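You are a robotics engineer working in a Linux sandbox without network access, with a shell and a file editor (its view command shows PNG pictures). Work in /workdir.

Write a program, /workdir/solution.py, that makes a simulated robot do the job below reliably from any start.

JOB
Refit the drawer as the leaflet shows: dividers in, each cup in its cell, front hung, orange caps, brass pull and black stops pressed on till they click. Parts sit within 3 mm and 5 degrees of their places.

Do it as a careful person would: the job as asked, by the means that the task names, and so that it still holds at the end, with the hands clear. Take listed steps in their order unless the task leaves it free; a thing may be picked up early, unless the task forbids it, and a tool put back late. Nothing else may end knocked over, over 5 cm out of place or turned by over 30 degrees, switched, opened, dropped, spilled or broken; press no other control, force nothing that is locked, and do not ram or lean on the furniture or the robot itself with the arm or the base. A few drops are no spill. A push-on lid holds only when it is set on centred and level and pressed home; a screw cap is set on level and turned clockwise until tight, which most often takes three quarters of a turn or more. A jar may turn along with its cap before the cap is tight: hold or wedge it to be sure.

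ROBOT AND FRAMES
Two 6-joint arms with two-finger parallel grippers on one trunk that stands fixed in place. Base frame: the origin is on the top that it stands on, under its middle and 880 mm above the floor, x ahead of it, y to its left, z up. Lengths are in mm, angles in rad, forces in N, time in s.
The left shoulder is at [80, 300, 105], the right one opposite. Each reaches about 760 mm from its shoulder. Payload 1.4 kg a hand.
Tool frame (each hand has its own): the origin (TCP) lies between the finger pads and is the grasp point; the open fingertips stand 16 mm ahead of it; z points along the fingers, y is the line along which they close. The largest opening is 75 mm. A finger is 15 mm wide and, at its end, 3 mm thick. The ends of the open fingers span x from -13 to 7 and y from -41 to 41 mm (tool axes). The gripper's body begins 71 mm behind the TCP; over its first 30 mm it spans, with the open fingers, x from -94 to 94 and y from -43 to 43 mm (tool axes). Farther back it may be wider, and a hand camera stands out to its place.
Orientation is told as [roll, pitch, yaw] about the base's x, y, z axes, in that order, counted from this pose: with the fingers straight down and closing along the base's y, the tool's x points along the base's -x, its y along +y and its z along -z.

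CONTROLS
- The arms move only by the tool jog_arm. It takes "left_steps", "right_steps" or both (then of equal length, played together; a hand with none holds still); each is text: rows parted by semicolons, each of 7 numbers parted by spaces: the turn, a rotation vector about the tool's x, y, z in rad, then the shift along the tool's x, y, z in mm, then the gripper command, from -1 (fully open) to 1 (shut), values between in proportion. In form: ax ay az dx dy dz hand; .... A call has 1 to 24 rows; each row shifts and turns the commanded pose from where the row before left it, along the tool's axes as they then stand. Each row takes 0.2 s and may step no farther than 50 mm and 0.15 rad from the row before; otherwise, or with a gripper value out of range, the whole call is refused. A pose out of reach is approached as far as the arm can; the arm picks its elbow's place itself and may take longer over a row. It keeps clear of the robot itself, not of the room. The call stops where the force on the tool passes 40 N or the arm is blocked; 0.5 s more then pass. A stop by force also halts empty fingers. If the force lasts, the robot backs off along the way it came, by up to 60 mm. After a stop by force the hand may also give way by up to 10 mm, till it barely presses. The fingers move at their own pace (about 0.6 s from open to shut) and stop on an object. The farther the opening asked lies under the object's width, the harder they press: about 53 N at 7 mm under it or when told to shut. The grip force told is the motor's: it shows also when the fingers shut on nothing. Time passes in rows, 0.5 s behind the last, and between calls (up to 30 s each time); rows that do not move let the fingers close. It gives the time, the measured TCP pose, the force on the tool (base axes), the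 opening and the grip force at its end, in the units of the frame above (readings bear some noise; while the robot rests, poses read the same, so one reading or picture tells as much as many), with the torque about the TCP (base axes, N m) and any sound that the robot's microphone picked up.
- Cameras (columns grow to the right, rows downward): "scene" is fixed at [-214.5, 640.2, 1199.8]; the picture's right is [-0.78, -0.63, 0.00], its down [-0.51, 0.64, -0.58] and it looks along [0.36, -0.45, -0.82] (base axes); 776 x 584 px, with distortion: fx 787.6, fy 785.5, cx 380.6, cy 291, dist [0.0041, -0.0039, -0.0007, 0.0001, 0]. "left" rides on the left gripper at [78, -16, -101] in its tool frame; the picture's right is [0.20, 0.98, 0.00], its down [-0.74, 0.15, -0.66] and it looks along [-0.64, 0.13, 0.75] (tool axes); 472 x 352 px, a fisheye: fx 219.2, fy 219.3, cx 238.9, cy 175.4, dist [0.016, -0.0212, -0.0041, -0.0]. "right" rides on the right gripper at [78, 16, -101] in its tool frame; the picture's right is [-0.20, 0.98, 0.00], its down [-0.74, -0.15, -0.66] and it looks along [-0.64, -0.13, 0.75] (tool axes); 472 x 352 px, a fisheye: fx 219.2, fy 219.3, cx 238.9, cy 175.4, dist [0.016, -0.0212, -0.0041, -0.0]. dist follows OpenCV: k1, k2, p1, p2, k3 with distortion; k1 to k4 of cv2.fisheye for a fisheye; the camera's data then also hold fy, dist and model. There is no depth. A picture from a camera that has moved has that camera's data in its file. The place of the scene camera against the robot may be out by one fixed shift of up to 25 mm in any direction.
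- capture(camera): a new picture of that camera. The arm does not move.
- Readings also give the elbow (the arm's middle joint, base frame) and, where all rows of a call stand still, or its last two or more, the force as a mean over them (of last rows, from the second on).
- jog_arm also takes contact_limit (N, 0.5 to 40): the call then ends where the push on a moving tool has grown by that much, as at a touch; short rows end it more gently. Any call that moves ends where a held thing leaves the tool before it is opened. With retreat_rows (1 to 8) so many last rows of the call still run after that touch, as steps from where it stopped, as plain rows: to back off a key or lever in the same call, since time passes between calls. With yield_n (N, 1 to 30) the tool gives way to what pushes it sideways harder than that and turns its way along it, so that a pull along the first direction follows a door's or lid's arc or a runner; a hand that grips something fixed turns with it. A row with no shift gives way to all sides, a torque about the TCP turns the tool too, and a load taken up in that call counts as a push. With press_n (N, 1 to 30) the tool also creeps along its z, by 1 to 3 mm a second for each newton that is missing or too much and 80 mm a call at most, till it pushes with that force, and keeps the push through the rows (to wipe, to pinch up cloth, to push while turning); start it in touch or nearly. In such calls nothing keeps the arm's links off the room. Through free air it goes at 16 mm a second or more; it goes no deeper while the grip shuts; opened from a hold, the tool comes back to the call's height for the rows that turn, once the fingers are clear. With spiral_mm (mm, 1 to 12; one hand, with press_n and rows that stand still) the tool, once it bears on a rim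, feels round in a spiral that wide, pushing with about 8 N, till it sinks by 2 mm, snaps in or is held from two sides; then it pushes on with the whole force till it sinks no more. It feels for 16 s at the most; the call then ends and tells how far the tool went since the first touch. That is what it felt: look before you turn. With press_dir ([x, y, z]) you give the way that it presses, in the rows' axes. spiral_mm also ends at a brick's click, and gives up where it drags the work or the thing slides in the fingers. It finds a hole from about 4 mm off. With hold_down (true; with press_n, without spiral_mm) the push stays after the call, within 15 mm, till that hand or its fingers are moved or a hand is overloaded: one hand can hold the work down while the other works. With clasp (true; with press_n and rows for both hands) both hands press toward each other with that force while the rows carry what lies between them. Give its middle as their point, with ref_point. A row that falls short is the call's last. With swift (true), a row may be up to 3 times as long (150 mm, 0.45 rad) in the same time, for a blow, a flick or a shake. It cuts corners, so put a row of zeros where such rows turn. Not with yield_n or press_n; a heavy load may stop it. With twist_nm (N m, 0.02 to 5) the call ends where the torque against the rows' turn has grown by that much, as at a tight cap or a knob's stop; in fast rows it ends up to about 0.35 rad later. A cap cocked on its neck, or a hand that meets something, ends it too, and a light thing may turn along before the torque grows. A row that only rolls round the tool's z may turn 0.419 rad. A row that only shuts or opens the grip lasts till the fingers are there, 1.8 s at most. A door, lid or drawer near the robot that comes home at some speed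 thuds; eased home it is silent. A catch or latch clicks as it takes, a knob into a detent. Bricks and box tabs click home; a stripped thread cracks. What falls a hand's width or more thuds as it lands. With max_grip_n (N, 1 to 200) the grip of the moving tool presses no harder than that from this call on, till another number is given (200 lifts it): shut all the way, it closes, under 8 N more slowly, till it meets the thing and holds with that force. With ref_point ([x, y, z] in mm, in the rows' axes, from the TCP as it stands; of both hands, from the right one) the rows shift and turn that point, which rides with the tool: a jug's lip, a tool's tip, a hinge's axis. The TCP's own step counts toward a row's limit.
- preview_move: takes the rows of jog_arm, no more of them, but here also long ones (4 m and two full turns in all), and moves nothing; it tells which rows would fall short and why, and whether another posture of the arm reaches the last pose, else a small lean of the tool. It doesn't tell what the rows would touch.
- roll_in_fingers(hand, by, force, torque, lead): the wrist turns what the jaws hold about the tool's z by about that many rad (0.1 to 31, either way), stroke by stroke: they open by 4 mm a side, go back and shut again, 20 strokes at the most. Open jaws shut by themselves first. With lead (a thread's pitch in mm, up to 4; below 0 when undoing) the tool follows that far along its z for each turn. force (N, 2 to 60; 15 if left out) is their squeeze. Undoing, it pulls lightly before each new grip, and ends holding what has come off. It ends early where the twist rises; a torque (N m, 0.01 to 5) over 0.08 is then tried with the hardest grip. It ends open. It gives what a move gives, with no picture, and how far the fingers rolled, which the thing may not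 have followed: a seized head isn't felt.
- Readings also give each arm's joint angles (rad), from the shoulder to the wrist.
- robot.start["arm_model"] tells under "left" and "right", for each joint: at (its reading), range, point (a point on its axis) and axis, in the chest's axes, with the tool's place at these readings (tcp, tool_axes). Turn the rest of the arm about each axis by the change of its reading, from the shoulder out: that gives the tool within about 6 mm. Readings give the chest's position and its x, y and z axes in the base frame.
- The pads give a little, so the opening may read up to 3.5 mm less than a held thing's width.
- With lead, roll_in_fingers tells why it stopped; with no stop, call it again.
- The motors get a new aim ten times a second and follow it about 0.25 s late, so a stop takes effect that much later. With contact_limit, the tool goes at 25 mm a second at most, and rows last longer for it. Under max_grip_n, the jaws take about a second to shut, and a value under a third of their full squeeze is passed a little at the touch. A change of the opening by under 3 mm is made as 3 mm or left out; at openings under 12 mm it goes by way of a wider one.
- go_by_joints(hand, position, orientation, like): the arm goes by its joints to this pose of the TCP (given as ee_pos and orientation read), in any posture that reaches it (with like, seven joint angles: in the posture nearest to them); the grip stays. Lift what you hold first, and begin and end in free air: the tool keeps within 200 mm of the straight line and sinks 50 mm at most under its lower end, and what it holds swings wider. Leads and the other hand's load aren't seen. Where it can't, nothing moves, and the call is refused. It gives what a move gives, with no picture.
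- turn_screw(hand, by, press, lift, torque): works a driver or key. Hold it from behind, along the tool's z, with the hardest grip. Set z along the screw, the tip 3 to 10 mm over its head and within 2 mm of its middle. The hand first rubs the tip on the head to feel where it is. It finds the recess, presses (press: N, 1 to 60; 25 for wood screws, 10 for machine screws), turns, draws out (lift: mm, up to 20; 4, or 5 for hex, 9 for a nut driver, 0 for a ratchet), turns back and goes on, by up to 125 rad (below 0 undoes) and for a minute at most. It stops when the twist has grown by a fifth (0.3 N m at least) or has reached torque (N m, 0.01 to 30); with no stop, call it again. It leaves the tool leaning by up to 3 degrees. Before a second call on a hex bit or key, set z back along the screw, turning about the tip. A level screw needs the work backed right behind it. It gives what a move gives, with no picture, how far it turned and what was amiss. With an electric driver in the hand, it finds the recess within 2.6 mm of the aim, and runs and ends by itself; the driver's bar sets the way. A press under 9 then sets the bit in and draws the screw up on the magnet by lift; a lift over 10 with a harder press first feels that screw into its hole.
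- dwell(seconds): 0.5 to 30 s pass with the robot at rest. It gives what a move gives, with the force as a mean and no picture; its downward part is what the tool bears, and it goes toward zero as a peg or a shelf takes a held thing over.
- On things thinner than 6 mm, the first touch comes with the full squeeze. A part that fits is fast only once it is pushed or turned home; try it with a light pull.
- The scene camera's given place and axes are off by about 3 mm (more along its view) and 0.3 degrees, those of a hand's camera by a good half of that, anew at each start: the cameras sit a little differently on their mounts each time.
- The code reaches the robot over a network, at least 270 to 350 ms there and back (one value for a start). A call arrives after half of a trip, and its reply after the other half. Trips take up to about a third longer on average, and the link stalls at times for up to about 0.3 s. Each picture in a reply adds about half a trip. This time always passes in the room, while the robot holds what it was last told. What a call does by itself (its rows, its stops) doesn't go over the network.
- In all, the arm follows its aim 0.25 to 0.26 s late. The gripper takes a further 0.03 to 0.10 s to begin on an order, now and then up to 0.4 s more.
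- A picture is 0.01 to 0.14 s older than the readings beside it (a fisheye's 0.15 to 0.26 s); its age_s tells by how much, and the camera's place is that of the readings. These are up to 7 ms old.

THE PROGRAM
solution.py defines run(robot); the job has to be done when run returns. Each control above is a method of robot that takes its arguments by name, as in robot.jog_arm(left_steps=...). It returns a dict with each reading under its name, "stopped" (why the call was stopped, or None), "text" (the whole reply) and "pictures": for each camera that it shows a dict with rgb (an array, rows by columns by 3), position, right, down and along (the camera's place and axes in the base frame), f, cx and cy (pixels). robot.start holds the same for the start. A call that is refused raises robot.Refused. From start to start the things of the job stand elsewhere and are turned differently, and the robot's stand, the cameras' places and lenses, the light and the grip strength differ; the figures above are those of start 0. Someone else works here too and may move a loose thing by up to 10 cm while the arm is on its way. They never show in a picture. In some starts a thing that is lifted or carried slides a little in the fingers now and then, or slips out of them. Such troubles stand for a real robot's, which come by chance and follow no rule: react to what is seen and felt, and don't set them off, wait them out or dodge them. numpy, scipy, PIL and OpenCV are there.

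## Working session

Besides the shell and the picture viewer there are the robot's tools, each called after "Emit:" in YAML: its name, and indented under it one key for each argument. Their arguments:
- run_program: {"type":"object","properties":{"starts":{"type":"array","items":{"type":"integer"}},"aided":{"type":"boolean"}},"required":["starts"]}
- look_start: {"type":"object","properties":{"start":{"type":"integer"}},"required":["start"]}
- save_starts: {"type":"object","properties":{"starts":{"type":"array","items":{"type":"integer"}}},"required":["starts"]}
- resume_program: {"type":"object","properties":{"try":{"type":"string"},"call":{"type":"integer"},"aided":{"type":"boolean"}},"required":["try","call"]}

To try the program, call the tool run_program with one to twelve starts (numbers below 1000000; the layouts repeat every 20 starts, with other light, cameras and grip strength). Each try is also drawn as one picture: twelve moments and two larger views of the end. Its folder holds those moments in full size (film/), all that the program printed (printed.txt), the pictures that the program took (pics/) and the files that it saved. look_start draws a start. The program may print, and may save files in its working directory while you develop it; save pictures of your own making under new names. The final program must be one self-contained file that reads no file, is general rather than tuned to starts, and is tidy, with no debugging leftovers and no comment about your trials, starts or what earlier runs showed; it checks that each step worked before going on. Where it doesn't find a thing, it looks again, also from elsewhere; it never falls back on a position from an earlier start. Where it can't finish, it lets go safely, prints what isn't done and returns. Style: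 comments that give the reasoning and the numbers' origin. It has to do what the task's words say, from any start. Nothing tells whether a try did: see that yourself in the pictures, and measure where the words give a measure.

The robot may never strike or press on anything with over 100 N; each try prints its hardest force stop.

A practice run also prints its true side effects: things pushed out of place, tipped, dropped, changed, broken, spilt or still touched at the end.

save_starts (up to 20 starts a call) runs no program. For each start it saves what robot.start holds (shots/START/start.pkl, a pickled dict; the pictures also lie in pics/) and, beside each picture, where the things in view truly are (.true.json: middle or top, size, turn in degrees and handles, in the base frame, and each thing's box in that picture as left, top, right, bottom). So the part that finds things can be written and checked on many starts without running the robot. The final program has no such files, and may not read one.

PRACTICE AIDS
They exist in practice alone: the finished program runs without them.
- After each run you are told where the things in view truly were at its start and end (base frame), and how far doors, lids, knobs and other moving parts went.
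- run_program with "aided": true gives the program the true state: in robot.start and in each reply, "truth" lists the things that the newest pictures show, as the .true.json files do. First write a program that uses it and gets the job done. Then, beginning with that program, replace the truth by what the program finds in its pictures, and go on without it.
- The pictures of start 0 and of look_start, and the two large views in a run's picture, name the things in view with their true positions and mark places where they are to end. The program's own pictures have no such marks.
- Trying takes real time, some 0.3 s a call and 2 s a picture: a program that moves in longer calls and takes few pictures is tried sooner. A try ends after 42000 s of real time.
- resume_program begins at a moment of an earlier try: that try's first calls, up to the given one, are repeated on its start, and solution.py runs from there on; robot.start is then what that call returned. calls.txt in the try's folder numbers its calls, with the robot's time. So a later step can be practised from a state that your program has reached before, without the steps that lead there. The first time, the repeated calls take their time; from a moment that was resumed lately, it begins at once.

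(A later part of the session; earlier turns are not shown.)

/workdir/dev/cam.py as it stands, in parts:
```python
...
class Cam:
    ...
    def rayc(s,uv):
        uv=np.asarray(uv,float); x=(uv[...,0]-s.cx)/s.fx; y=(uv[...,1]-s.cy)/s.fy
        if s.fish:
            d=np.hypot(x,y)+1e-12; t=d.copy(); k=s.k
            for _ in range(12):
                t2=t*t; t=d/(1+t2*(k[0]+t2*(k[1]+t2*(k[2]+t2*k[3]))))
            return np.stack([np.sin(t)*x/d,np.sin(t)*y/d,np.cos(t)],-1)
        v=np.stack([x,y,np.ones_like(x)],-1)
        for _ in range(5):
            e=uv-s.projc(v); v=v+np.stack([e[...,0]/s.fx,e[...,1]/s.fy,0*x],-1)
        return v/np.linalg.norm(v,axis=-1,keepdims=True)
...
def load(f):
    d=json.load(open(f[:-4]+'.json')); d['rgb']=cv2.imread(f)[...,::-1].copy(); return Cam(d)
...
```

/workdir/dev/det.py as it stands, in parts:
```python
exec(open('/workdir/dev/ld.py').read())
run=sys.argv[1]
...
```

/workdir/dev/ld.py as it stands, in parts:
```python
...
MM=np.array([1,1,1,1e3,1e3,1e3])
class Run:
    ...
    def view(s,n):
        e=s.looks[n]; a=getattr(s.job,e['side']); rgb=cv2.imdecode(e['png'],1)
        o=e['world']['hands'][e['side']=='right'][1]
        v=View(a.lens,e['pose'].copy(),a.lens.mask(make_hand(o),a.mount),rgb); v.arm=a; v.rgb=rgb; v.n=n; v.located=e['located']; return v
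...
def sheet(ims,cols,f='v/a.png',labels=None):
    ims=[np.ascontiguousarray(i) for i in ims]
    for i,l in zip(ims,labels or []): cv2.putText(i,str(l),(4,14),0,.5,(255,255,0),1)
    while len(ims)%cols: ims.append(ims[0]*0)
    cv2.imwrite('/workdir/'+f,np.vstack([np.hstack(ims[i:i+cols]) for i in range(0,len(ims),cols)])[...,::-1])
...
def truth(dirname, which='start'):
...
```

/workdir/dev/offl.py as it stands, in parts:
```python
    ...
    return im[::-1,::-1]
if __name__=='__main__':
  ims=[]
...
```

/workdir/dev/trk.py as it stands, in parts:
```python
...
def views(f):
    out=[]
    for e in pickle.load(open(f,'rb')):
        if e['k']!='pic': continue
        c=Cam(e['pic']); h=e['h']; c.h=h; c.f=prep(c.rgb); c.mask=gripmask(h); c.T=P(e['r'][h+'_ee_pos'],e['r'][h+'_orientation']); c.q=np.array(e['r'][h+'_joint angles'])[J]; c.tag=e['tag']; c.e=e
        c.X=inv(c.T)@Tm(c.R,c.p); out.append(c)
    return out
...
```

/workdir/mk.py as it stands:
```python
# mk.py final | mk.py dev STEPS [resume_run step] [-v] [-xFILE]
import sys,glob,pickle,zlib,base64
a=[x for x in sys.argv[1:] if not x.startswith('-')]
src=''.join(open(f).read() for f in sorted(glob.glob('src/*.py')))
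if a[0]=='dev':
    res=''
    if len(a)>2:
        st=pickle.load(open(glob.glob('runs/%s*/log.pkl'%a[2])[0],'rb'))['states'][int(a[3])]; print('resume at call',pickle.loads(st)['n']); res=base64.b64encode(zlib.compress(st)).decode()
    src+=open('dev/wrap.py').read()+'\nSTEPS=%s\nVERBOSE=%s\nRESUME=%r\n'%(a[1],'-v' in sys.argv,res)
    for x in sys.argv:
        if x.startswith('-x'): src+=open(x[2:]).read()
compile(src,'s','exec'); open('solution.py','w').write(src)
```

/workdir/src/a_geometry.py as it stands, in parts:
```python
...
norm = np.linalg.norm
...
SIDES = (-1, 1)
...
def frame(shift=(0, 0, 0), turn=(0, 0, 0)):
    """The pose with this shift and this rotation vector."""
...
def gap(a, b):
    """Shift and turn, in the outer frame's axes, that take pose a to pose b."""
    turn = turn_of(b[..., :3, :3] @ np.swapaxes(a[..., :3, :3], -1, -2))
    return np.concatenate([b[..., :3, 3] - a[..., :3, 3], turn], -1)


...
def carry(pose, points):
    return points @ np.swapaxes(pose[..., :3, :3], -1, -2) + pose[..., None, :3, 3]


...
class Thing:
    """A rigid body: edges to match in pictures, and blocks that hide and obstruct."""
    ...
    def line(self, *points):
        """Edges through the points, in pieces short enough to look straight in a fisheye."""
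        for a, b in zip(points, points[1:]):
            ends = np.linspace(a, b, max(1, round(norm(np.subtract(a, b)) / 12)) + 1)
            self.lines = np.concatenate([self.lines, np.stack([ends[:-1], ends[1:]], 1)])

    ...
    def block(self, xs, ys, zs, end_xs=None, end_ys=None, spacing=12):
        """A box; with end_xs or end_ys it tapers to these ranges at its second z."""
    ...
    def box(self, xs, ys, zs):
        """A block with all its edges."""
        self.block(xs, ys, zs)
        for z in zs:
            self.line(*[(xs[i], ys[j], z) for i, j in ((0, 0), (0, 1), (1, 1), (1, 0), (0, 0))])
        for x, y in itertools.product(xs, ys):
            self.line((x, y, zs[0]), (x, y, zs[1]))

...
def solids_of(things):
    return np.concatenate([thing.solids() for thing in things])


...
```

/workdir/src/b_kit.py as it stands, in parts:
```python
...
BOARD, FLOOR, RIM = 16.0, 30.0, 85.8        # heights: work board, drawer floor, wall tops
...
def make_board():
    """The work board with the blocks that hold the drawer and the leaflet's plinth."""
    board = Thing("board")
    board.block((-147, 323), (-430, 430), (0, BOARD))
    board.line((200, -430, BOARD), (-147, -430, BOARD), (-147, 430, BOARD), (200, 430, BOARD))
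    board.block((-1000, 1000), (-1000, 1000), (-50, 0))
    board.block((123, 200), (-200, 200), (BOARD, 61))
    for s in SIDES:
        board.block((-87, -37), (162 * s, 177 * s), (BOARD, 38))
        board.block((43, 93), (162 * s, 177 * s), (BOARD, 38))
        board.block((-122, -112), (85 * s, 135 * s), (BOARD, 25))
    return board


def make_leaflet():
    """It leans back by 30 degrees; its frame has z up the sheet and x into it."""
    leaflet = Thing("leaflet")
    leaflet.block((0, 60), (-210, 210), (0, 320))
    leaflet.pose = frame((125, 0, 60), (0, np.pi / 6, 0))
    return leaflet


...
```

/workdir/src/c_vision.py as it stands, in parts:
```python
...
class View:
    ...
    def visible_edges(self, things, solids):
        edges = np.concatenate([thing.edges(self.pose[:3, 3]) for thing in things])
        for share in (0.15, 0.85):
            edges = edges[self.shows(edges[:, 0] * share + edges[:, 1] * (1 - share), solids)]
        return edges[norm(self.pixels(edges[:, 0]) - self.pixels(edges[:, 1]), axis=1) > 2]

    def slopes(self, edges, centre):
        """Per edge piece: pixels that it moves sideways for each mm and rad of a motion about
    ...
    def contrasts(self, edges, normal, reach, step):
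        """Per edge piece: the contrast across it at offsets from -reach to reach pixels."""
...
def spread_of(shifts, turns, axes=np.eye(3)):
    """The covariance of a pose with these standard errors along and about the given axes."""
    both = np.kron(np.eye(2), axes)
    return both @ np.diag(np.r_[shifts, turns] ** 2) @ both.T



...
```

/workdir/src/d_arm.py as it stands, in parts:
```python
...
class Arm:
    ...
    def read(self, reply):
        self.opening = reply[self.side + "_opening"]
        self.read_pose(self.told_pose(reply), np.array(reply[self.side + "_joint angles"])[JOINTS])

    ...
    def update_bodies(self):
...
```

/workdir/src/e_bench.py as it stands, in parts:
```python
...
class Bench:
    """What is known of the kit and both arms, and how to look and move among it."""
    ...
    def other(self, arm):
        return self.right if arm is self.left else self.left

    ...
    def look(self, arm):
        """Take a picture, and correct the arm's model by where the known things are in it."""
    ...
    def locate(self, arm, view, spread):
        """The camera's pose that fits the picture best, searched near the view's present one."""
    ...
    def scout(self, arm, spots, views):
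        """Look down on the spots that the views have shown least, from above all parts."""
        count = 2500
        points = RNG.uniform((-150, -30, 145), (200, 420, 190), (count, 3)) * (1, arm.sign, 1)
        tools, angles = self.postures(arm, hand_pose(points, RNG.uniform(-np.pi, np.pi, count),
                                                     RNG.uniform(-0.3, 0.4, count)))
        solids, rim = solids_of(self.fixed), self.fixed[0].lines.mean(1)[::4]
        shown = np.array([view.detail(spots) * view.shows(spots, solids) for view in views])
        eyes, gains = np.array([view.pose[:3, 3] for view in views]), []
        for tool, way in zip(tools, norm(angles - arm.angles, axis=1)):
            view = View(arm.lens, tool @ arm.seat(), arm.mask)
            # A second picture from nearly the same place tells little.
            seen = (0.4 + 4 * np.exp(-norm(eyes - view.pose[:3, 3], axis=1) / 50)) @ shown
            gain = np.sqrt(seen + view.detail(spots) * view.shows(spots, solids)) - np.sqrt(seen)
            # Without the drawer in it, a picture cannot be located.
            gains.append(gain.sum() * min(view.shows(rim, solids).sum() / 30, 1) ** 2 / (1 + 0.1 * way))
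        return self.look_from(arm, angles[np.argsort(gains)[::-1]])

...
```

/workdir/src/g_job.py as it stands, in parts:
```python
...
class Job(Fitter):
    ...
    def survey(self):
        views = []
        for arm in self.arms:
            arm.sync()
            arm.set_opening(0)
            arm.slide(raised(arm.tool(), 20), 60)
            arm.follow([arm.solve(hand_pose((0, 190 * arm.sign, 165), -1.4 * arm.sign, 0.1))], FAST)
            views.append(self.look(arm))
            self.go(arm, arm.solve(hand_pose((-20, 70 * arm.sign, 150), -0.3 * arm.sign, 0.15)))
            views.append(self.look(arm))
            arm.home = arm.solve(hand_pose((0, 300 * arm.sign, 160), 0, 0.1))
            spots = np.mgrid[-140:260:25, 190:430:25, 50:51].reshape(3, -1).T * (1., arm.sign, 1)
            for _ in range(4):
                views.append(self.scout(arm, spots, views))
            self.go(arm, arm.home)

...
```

View /workdir/v/a.png

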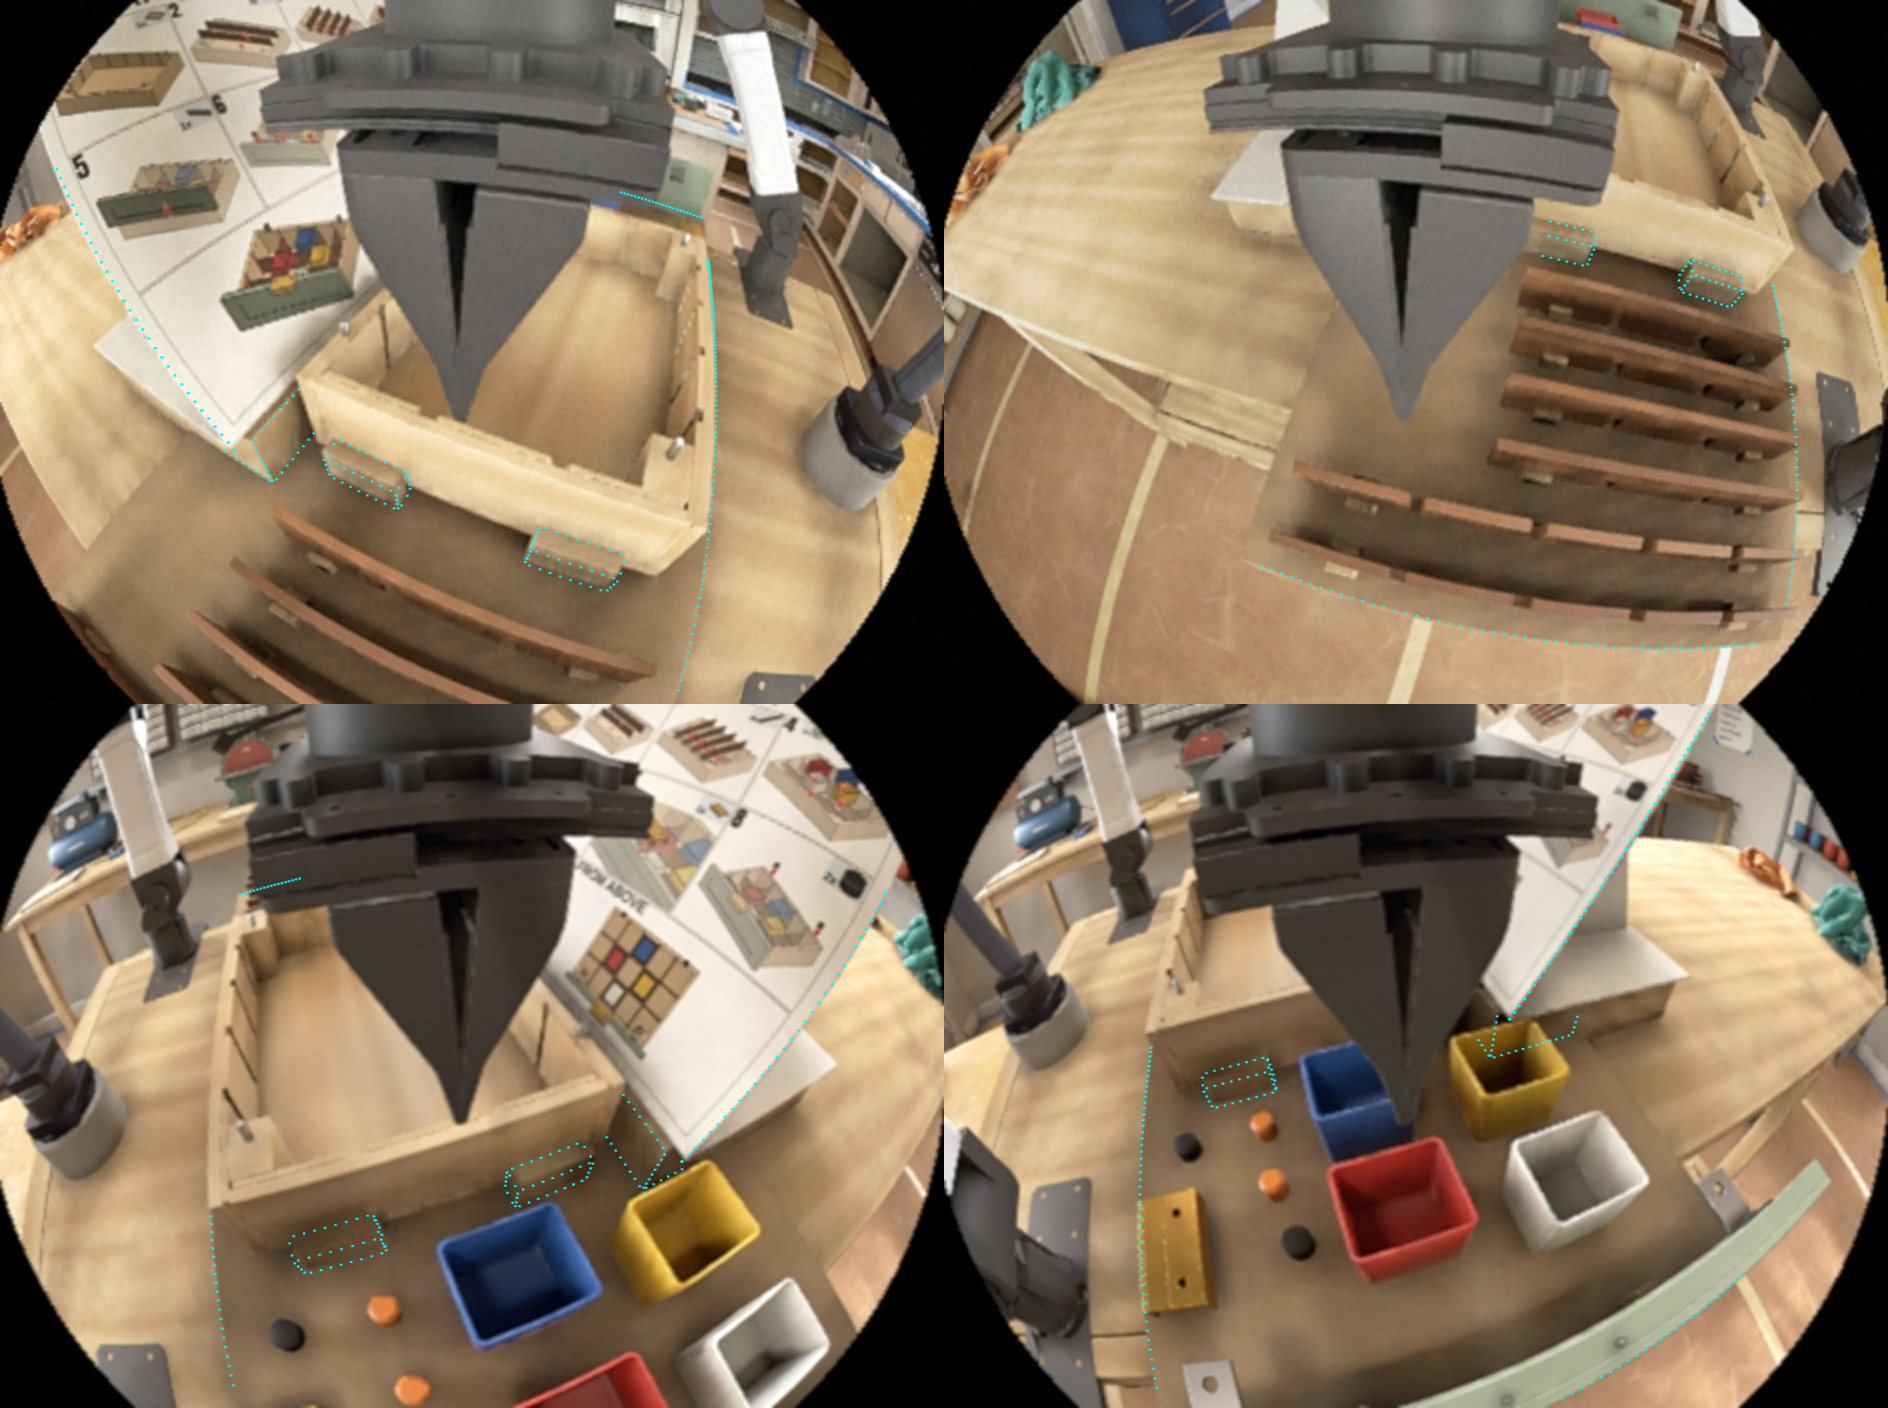

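```bash
cd /workdir && cat > dev/reloc.py <<'E'
# relocate survey views with the true parts as landmarks -> dev/true_views_RUN.pkl
exec(open('/workdir/dev/ld.py').read())
run=sys.argv[1]; out={}
for st in map(int,sys.argv[2:]):
    r=Run('%s_start%d'%(run,st)); job=r.job; T=truth(r.dir); left=list(job.parts)
    for a in job.arms: a.hand.pose=frame((0,0,5000)); a.forearm.pose=frame((0,0,5000))
    for nm,P in T:
        p=next(p for p in left if p.name==nm); left.remove(p); p.pose=P; p.found=p.known=True
    es=[]
    for n in list(r.looks):
        v=r.view(n); P0=v.pose.copy()
        for k in range(2):
            fit,v.pose,info=job.locate(v.arm,v,spread_of([3/(1+k)]*3,[.012/(1+k)]*3))
        out[st,n]=v.pose,fit; e=gap(v.pose,P0)*MM; es.append('%.1f/%.0f'%(norm(e[:3]),norm(e[3:])))
    print(st,*es,flush=True)
pickle.dump(out,open('/workdir/dev/tv_%s.pkl'%run,'wb'))
E
python3 dev/reloc.py 016 $(seq 20 31)
cat > /tmp/t.py <<'E'
exec(open('/workdir/dev/ld.py').read())
tv=pickle.load(open('dev/tv_016.pkl','rb')); V=[]
for st in range(20,32):
    r=Run('016_start%d'%st); job=r.job; T=truth(r.dir); left=list(job.parts)
    for a in job.arms: a.hand.pose=frame((0,0,5000)); a.forearm.pose=frame((0,0,5000))
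    for nm,P in T:
        p=next(p for p in left if p.name==nm); left.remove(p); p.pose=P; p.found=p.known=True
    sol=solids_of(job.parts+job.fixed[:1])
    for n in r.looks:
        v=r.view(n); v.pose=tv[st,n][0]; v.sol=sol; V.append(v)
L=job.fixed[2].pose
def lf(*p): return tuple(carry(L,np.array([p],float))[0])
lines={}
for s in SIDES:
    lines['leaf',s]=(lf(0,210*s,0),lf(0,210*s,280))
    lines['leafbot',s]=(lf(0,210*s,0),lf(0,170*s,0))
    lines['plinth v',s]=((123,200*s,18),(123,200*s,58))
    lines['plinth side bot',s]=((125,200*s,16),(200,200*s,16))
    lines['plinth side top',s]=((135,200*s,61),(200,200*s,61))
    lines['plinth front bot',s]=((123,200*s,16),(123,170*s,16))
    for a,b in ((-87,-37),(43,93)):
        lines['blk top',a,s]=((a,177*s,38),(b,177*s,38))
        lines['blk bot',a,s]=((a,177*s,16),(b,177*s,16))
        lines['blk in',a,s]=((a,162*s,38),(b,162*s,38))
    lines['board front',s]=((-147,30*s,16),(-147,400*s,16))
    lines['board side',s]=((-140,430*s,16),(200,430*s,16))
    lines['drawer bot',s]=((-110,162*s,24),(110,162*s,24))
    lines['drawer top',s]=((-110,162*s,RIM),(110,162*s,RIM))
ims=[];labs=[]
for k,(a,b) in lines.items():
    t=Thing('x'); t.line(a,b); d=np.subtract(b,a)/norm(np.subtract(b,a)); u=np.cross(d,(0,0,1) if abs(d[2])<.99 else (0,1,0)); u/=norm(u); w=np.cross(u,d)
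    g=np.arange(-10,10.01,.25); G=g[None,:,None]*u-g[:,None,None]*w; acc=0; cnt=0
    for v in V:
        e=v.visible_edges([t],v.sol)
        if not len(e): continue
        sl,nm,wt=v.slopes(e,np.zeros(3)); c=v.contrasts(e,nm,20,.25); c=c/(c+.15); c-=uniform_filter1d(c,41,axis=1)
        off=np.rint((G@sl[:,:3].T+20)*4).astype(int).clip(0,160); acc=acc+(c[np.arange(len(e)),off]*wt).sum(2); cnt+=wt.sum()
    if not cnt: continue
    acc/=cnt; i,j=np.unravel_index(acc.argmax(),acc.shape); print(k,'n %.0f'%cnt,'best',G[i,j],'%.2f'%acc.max(),'at0 %.2f'%acc[40,40])
    im=cv2.applyColorMap(np.clip(acc*700+60,0,255).astype(np.uint8),cv2.COLORMAP_VIRIDIS)[...,::-1]; im=cv2.resize(im,None,fx=2,fy=2); im[81,:]=im[:,81]=128; ims.append(im); labs.append(' '.join(map(str,k)))
sheet(ims,8,labels=labs)
E
python3 /tmp/t.py
```

```text
20 0.9/3 0.6/2 2.2/5 2.0/6 1.8/6 2.5/8 0.5/2 1.1/4 2.5/5 0.9/3 1.7/5 0.9/3
21 0.4/1 2.6/8 1.9/5 2.3/6 0.7/4 1.0/5 0.7/3 1.2/5 2.0/5 4.4/5 2.2/2 4.0/7
22 1.0/3 0.7/4 2.2/8 3.2/9 3.9/9 2.2/4 0.7/3 0.5/2 2.3/5 2.2/3 1.9/3 0.9/3
23 1.1/4 0.7/4 1.8/4 3.5/9 3.5/9 2.8/8 0.8/3 0.6/3 2.6/3 1.7/4 2.2/6 1.8/5
24 0.6/2 1.7/9 2.6/8 1.7/3 2.5/2 2.0/7 0.4/2 1.5/6 2.0/7 3.5/9 2.2/6 3.2/3
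25 1.8/6 1.4/5 1.9/5 6.0/17 6.6/19 4.1/11 1.1/3 1.2/4 0.5/3 1.6/4 4.1/8 6.7/12
26 1.0/3 1.7/7 0.8/3 3.9/14 1.9/7 2.8/10 1.7/6 0.8/4 2.6/9 2.3/5 2.1/4 1.7/4
27 0.7/2 0.7/3 3.1/7 3.7/12 1.8/6 3.4/11 1.8/7 1.0/4 2.3/5 1.0/5 2.0/7 0.8/3
28 0.9/3 1.0/4 2.9/7 3.8/13 3.5/9 3.0/9 0.8/2 0.9/5 1.5/8 7.7/18 8.1/18 7.8/15
29 1.0/4 0.2/2 2.4/5 3.3/10 3.2/8 2.6/8 0.3/1 0.8/4 1.1/2 2.5/1 2.2/7 3.0/8
30 2.3/9 0.8/4 3.1/7 4.9/16 2.5/9 2.4/5 0.9/3 1.5/5 3.1/11 7.5/17 2.1/8 2.9/12
31 0.4/1 0.6/4 0.7/1 3.5/11 4.1/12 2.1/7 0.7/3 0.4/2 3.3/8 3.2/6 2.6/2 2.1/2
('leaf', -1) n 720 best [-0.43 -0.75  0.25] 0.28 at0 0.26
('leafbot', -1) n 79 best [4.5 0.  2.5] 0.32 at0 -0.09
('plinth v', -1) n 49 best [ 2.25  0.5  -0.  ] 0.19 at0 0.14
('plinth side bot', -1) n 96 best [ 0.   -1.25 -3.  ] 0.12 at0 0.10
('plinth side top', -1) n 176 best [ 0.  -9.  -2.5] 0.19 at0 -0.04
('plinth front bot', -1) n 25 best [-3.75  0.    9.75] 0.12 at0 -0.02
('blk top', -87, -1) n 180 best [-0.    1.25  5.  ] 0.13 at0 -0.05
('blk bot', -87, -1) n 169 best [-0.    2.    0.75] 0.14 at0 0.01
('blk in', -87, -1) n 174 best [  0.  -10.    0.5] 0.13 at0 -0.01
('blk top', 43, -1) n 70 best [-0.   2.5  2.5] 0.25 at0 -0.11
('blk bot', 43, -1) n 66 best [-0.   10.    7.75] 0.14 at0 -0.02
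('blk in', 43, -1) n 72 best [  0. -10.  -2.] 0.20 at0 0.06
('board front', -1) n 813 best [-0.25  0.   -2.25] 0.20 at0 0.18
('board side', -1) n 121 best [ 0.    0.25 -7.  ] 0.28 at0 0.28
('drawer bot', -1) n 508 best [ 0.   -0.5   2.25] 0.11 at0 0.10
('drawer top', -1) n 1023 best [ 0.   -0.   -0.25] 0.35 at0 0.35
('leaf', 1) n 680 best [-0.22  1.    0.12] 0.30 at0 0.26
('leafbot', 1) n 96 best [4.25 0.   3.  ] 0.34 at0 -0.13
('plinth v', 1) n 84 best [ 0.75 -1.25  0.  ] 0.18 at0 0.15
('plinth side bot', 1) n 171 best [ 0.   -0.75 -0.25] 0.27 at0 0.26
('plinth side top', 1) n 171 best [ 0. 10. -1.] 0.22 at0 -0.02
('plinth front bot', 1) n 55 best [1. 0. 2.] 0.19 at0 0.08
('blk top', -87, 1) n 155 best [ 0.   -2.75  1.25] 0.20 at0 0.04
('blk bot', -87, 1) n 148 best [ 0. -2.  1.] 0.21 at0 -0.01
('blk in', -87, 1) n 152 best [-0.    0.25  3.25] 0.21 at0 0.05
('blk top', 43, 1) n 91 best [ 0.   -2.25  2.  ] 0.18 at0 -0.08
('blk bot', 43, 1) n 97 best [ 0.   -1.75  1.5 ] 0.23 at0 -0.03
('blk in', 43, 1) n 84 best [-0.  1.  4.] 0.20 at0 0.08
('board front', 1) n 860 best [ 0.    0.   -0.75] 0.17 at0 0.17
('board side', 1) n 538 best [ 0.  -1.   0.5] 0.16 at0 0.15
('drawer bot', 1) n 546 best [ 0.   -0.75 -1.  ] 0.19 at0 0.19
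('drawer top', 1) n 1004 best [ 0. -0.  0.] 0.23 at0 0.23
```

View /workdir/v/a.png

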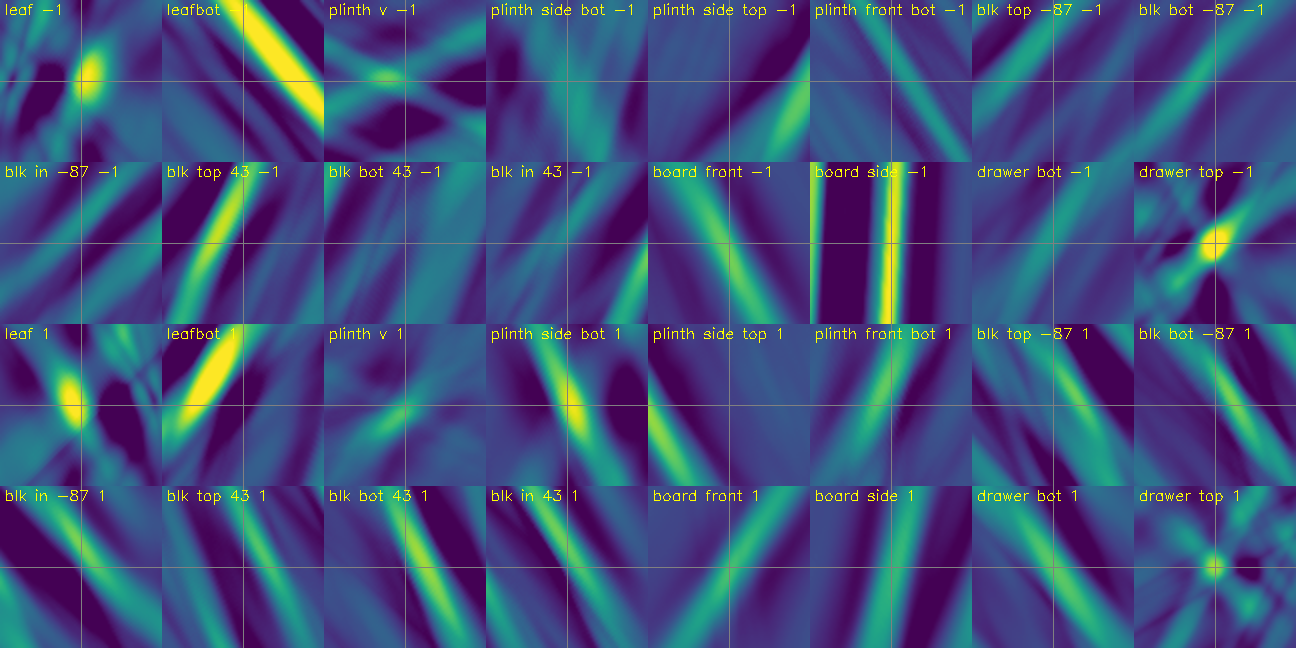

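```bash
cd /workdir && python3 - <<'E'
s=open('src/b_kit.py').read()
s=s.replace('''    board.line((200, -430, BOARD), (-147, -430, BOARD), (-147, 430, BOARD), (200, 430, BOARD))
    board.block((-1000, 1000), (-1000, 1000), (-50, 0))
    board.block((123, 200), (-200, 200), (BOARD, 61))
    for s in SIDES:
        board.block((-87, -37), (162 * s, 177 * s), (BOARD, 38))
        board.block((43, 93), (162 * s, 177 * s), (BOARD, 38))
        board.block((-122, -112), (85 * s, 135 * s), (BOARD, 25))
''','''    board.line((-147, -430, BOARD), (-147, 430, BOARD))
    board.block((-1000, 1000), (-1000, 1000), (-50, 0))
    board.block((124, 300), (-199.3, 199.3), (BOARD, 60))
    for s in SIDES:
        board.line((124, 199.3 * s, 60), (124, 199.3 * s, BOARD), (200, 199.3 * s, BOARD))
        board.box((-87, -37), (162 * s, 174.3 * s), (BOARD, 40.5))
        board.box((43, 93), (162 * s, 174.3 * s), (BOARD, 40.5))
        board.block((-122, -112), (85 * s, 135 * s), (BOARD, 25))
''')
s=s.replace('''    leaflet.block((0, 60), (-210, 210), (0, 320))
    leaflet.pose = frame((125, 0, 60), (0, np.pi / 6, 0))
''','''    leaflet.block((0, 10), (-210.8, 210.8), (0, 300))
    leaflet.line((0, -210.8, 280), (0, -210.8, 0), (0, 210.8, 0), (0, 210.8, 280))
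    leaflet.pose = frame((127.2, 0, 64.5), (0, np.pi / 6, 0))
''')
s=s.replace("board.block((-147, 323), (-430, 430), (0, BOARD))","board.block((-147, 210), (-430, 430), (0, BOARD))")
open('src/b_kit.py','w').write(s)
E
cat > dev/replay.py <<'E'
exec(open('/workdir/dev/ld.py').read())
def replay(r,count=99):
    job=Job(r.robot); views=[]
    for n in list(r.looks)[:count]:
        e=r.looks[n]; a=getattr(job,e['side']); a.opening=e['world']['hands'][e['side']=='right'][1]; a.angles=e['angles']; a.update_bodies()
        o=job.other(a); o.hand.pose=e['world']['hands'][e['side']=='left'][0]
        rgb=cv2.imdecode(e['png'],1); a.snap=lambda: rgb; v=job.look(a); v.rgb=rgb; v.n=n; views.append(v)
    return job,views
if __name__=='__main__' and sys.argv[0].endswith('replay.py'):
  run=sys.argv[1]; tv=pickle.load(open('/workdir/dev/tv_%s.pkl'%run,'rb')); out={}; f=Bench.locate; F=[]
  def g(*a): o=f(*a); F.append(o[0]); return o
  Bench.locate=g
  for st in map(int,sys.argv[2:]):
    r=Run('%s_start%d'%(run,st)); F.clear(); job,views=replay(r); es=[gap(v.pose,tv[st,v.n][0])*MM for v in views]
    print(st,*['%.1f/%.0f'%(norm(e[:3]),norm(e[3:])) for e in es],len(F),np.round(F[-6:],2),flush=True)
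    for v in views: out[st,v.n]=v.pose
  pickle.dump(out,open('/workdir/dev/rv_%s.pkl'%run,'wb'))
E
python3 dev/reloc.py 016 $(seq 20 31) > /dev/null; python3 dev/replay.py 016 $(seq 20 31)
```

```text
20 0.9/3 0.2/1 1.3/4 1.9/6 1.9/6 2.4/8 1.1/3 0.3/2 1.6/3 1.1/3 2.0/5 2.4/6 12 [0.46 0.55 0.35 0.42 0.36 0.37]
21 0.1/0 1.4/4 1.1/3 1.3/5 1.0/3 1.1/2 1.0/2 0.4/2 1.6/5 0.7/2 1.4/4 1.3/3 12 [0.47 0.6  0.5  0.45 0.46 0.39]
22 0.6/2 1.2/4 3.5/10 1.3/5 0.3/1 1.9/5 0.8/2 0.8/3 1.5/5 1.9/4 1.5/4 2.7/7 12 [0.46 0.53 0.37 0.43 0.37 0.39]
23 0.9/3 1.2/4 2.0/5 2.0/6 2.4/6 2.2/5 1.0/3 1.3/5 1.7/5 1.8/5 1.7/7 2.1/6 12 [0.41 0.51 0.35 0.37 0.36 0.4 ]
24 0.9/4 0.5/3 2.8/8 0.6/3 1.6/3 2.2/7 0.5/1 1.1/4 1.6/5 3.9/10 2.4/6 2.3/5 18 [0.33 0.32 0.32 0.33 0.32 0.32]
25 0.7/2 0.3/1 2.1/6 5.7/15 6.5/17 4.8/10 1.8/5 0.6/1 0.7/2 1.1/6 1.3/3 0.5/3 12 [0.53 0.65 0.51 0.42 0.51 0.47]
26 0.7/2 0.7/3 1.3/5 3.6/12 1.3/6 1.4/6 2.1/7 1.4/6 1.0/2 1.8/5 2.3/8 2.1/6 32 [0.29 0.28 0.29 0.29 0.29 0.28]
27 0.3/1 0.5/2 1.2/3 2.4/7 1.1/3 1.7/5 1.4/5 0.2/0 0.7/2 1.5/4 1.2/4 2.2/5 12 [0.46 0.57 0.35 0.43 0.37 0.39]
28 1.1/4 0.4/2 1.2/3 3.3/10 4.0/10 2.8/8 0.5/2 1.0/5 1.4/7 2.1/6 1.7/4 2.1/5 12 [0.41 0.47 0.4  0.35 0.36 0.4 ]
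29 0.7/2 0.9/3 1.6/4 2.5/7 3.0/7 2.2/6 0.4/2 1.5/7 0.7/2 1.8/5 3.5/7 3.2/5 30 [0.31 0.32 0.33 0.32 0.31 0.31]
30 1.9/7 0.6/2 1.7/3 3.5/9 1.5/6 2.8/7 0.7/2 0.2/1 1.5/8 2.6/7 1.0/2 0.8/2 18 [0.48 0.56 0.42 0.43 0.52 0.39]
31 0.8/2 0.9/3 2.0/5 2.5/8 2.2/7 2.9/8 0.5/2 0.4/2 1.8/6 3.2/8 1.9/5 1.8/6 18 [0.32 0.31 0.3  0.3  0.31 0.3 ]
```

```bash
cd /workdir && python3 - <<'E'
s=open('src/g_job.py').read()
s=s.replace("np.mgrid[-140:260:25, 190:430:25, 50:51]","np.mgrid[-140:210:25, 190:441:25, 50:51]").replace("for _ in range(4):\n                views","for _ in range(5):\n                views")
open('src/g_job.py','w').write(s)
s=open('src/e_bench.py').read()
s=s.replace("solids, rim = solids_of(self.fixed), self.fixed[0].lines.mean(1)[::4]","solids, rim = solids_of(self.fixed), self.fixed[0].lines.mean(1)[::4]")
open('src/e_bench.py','w').write(s)
E
python3 mk.py dev 'range(1)'
```

```text
(no output)
```

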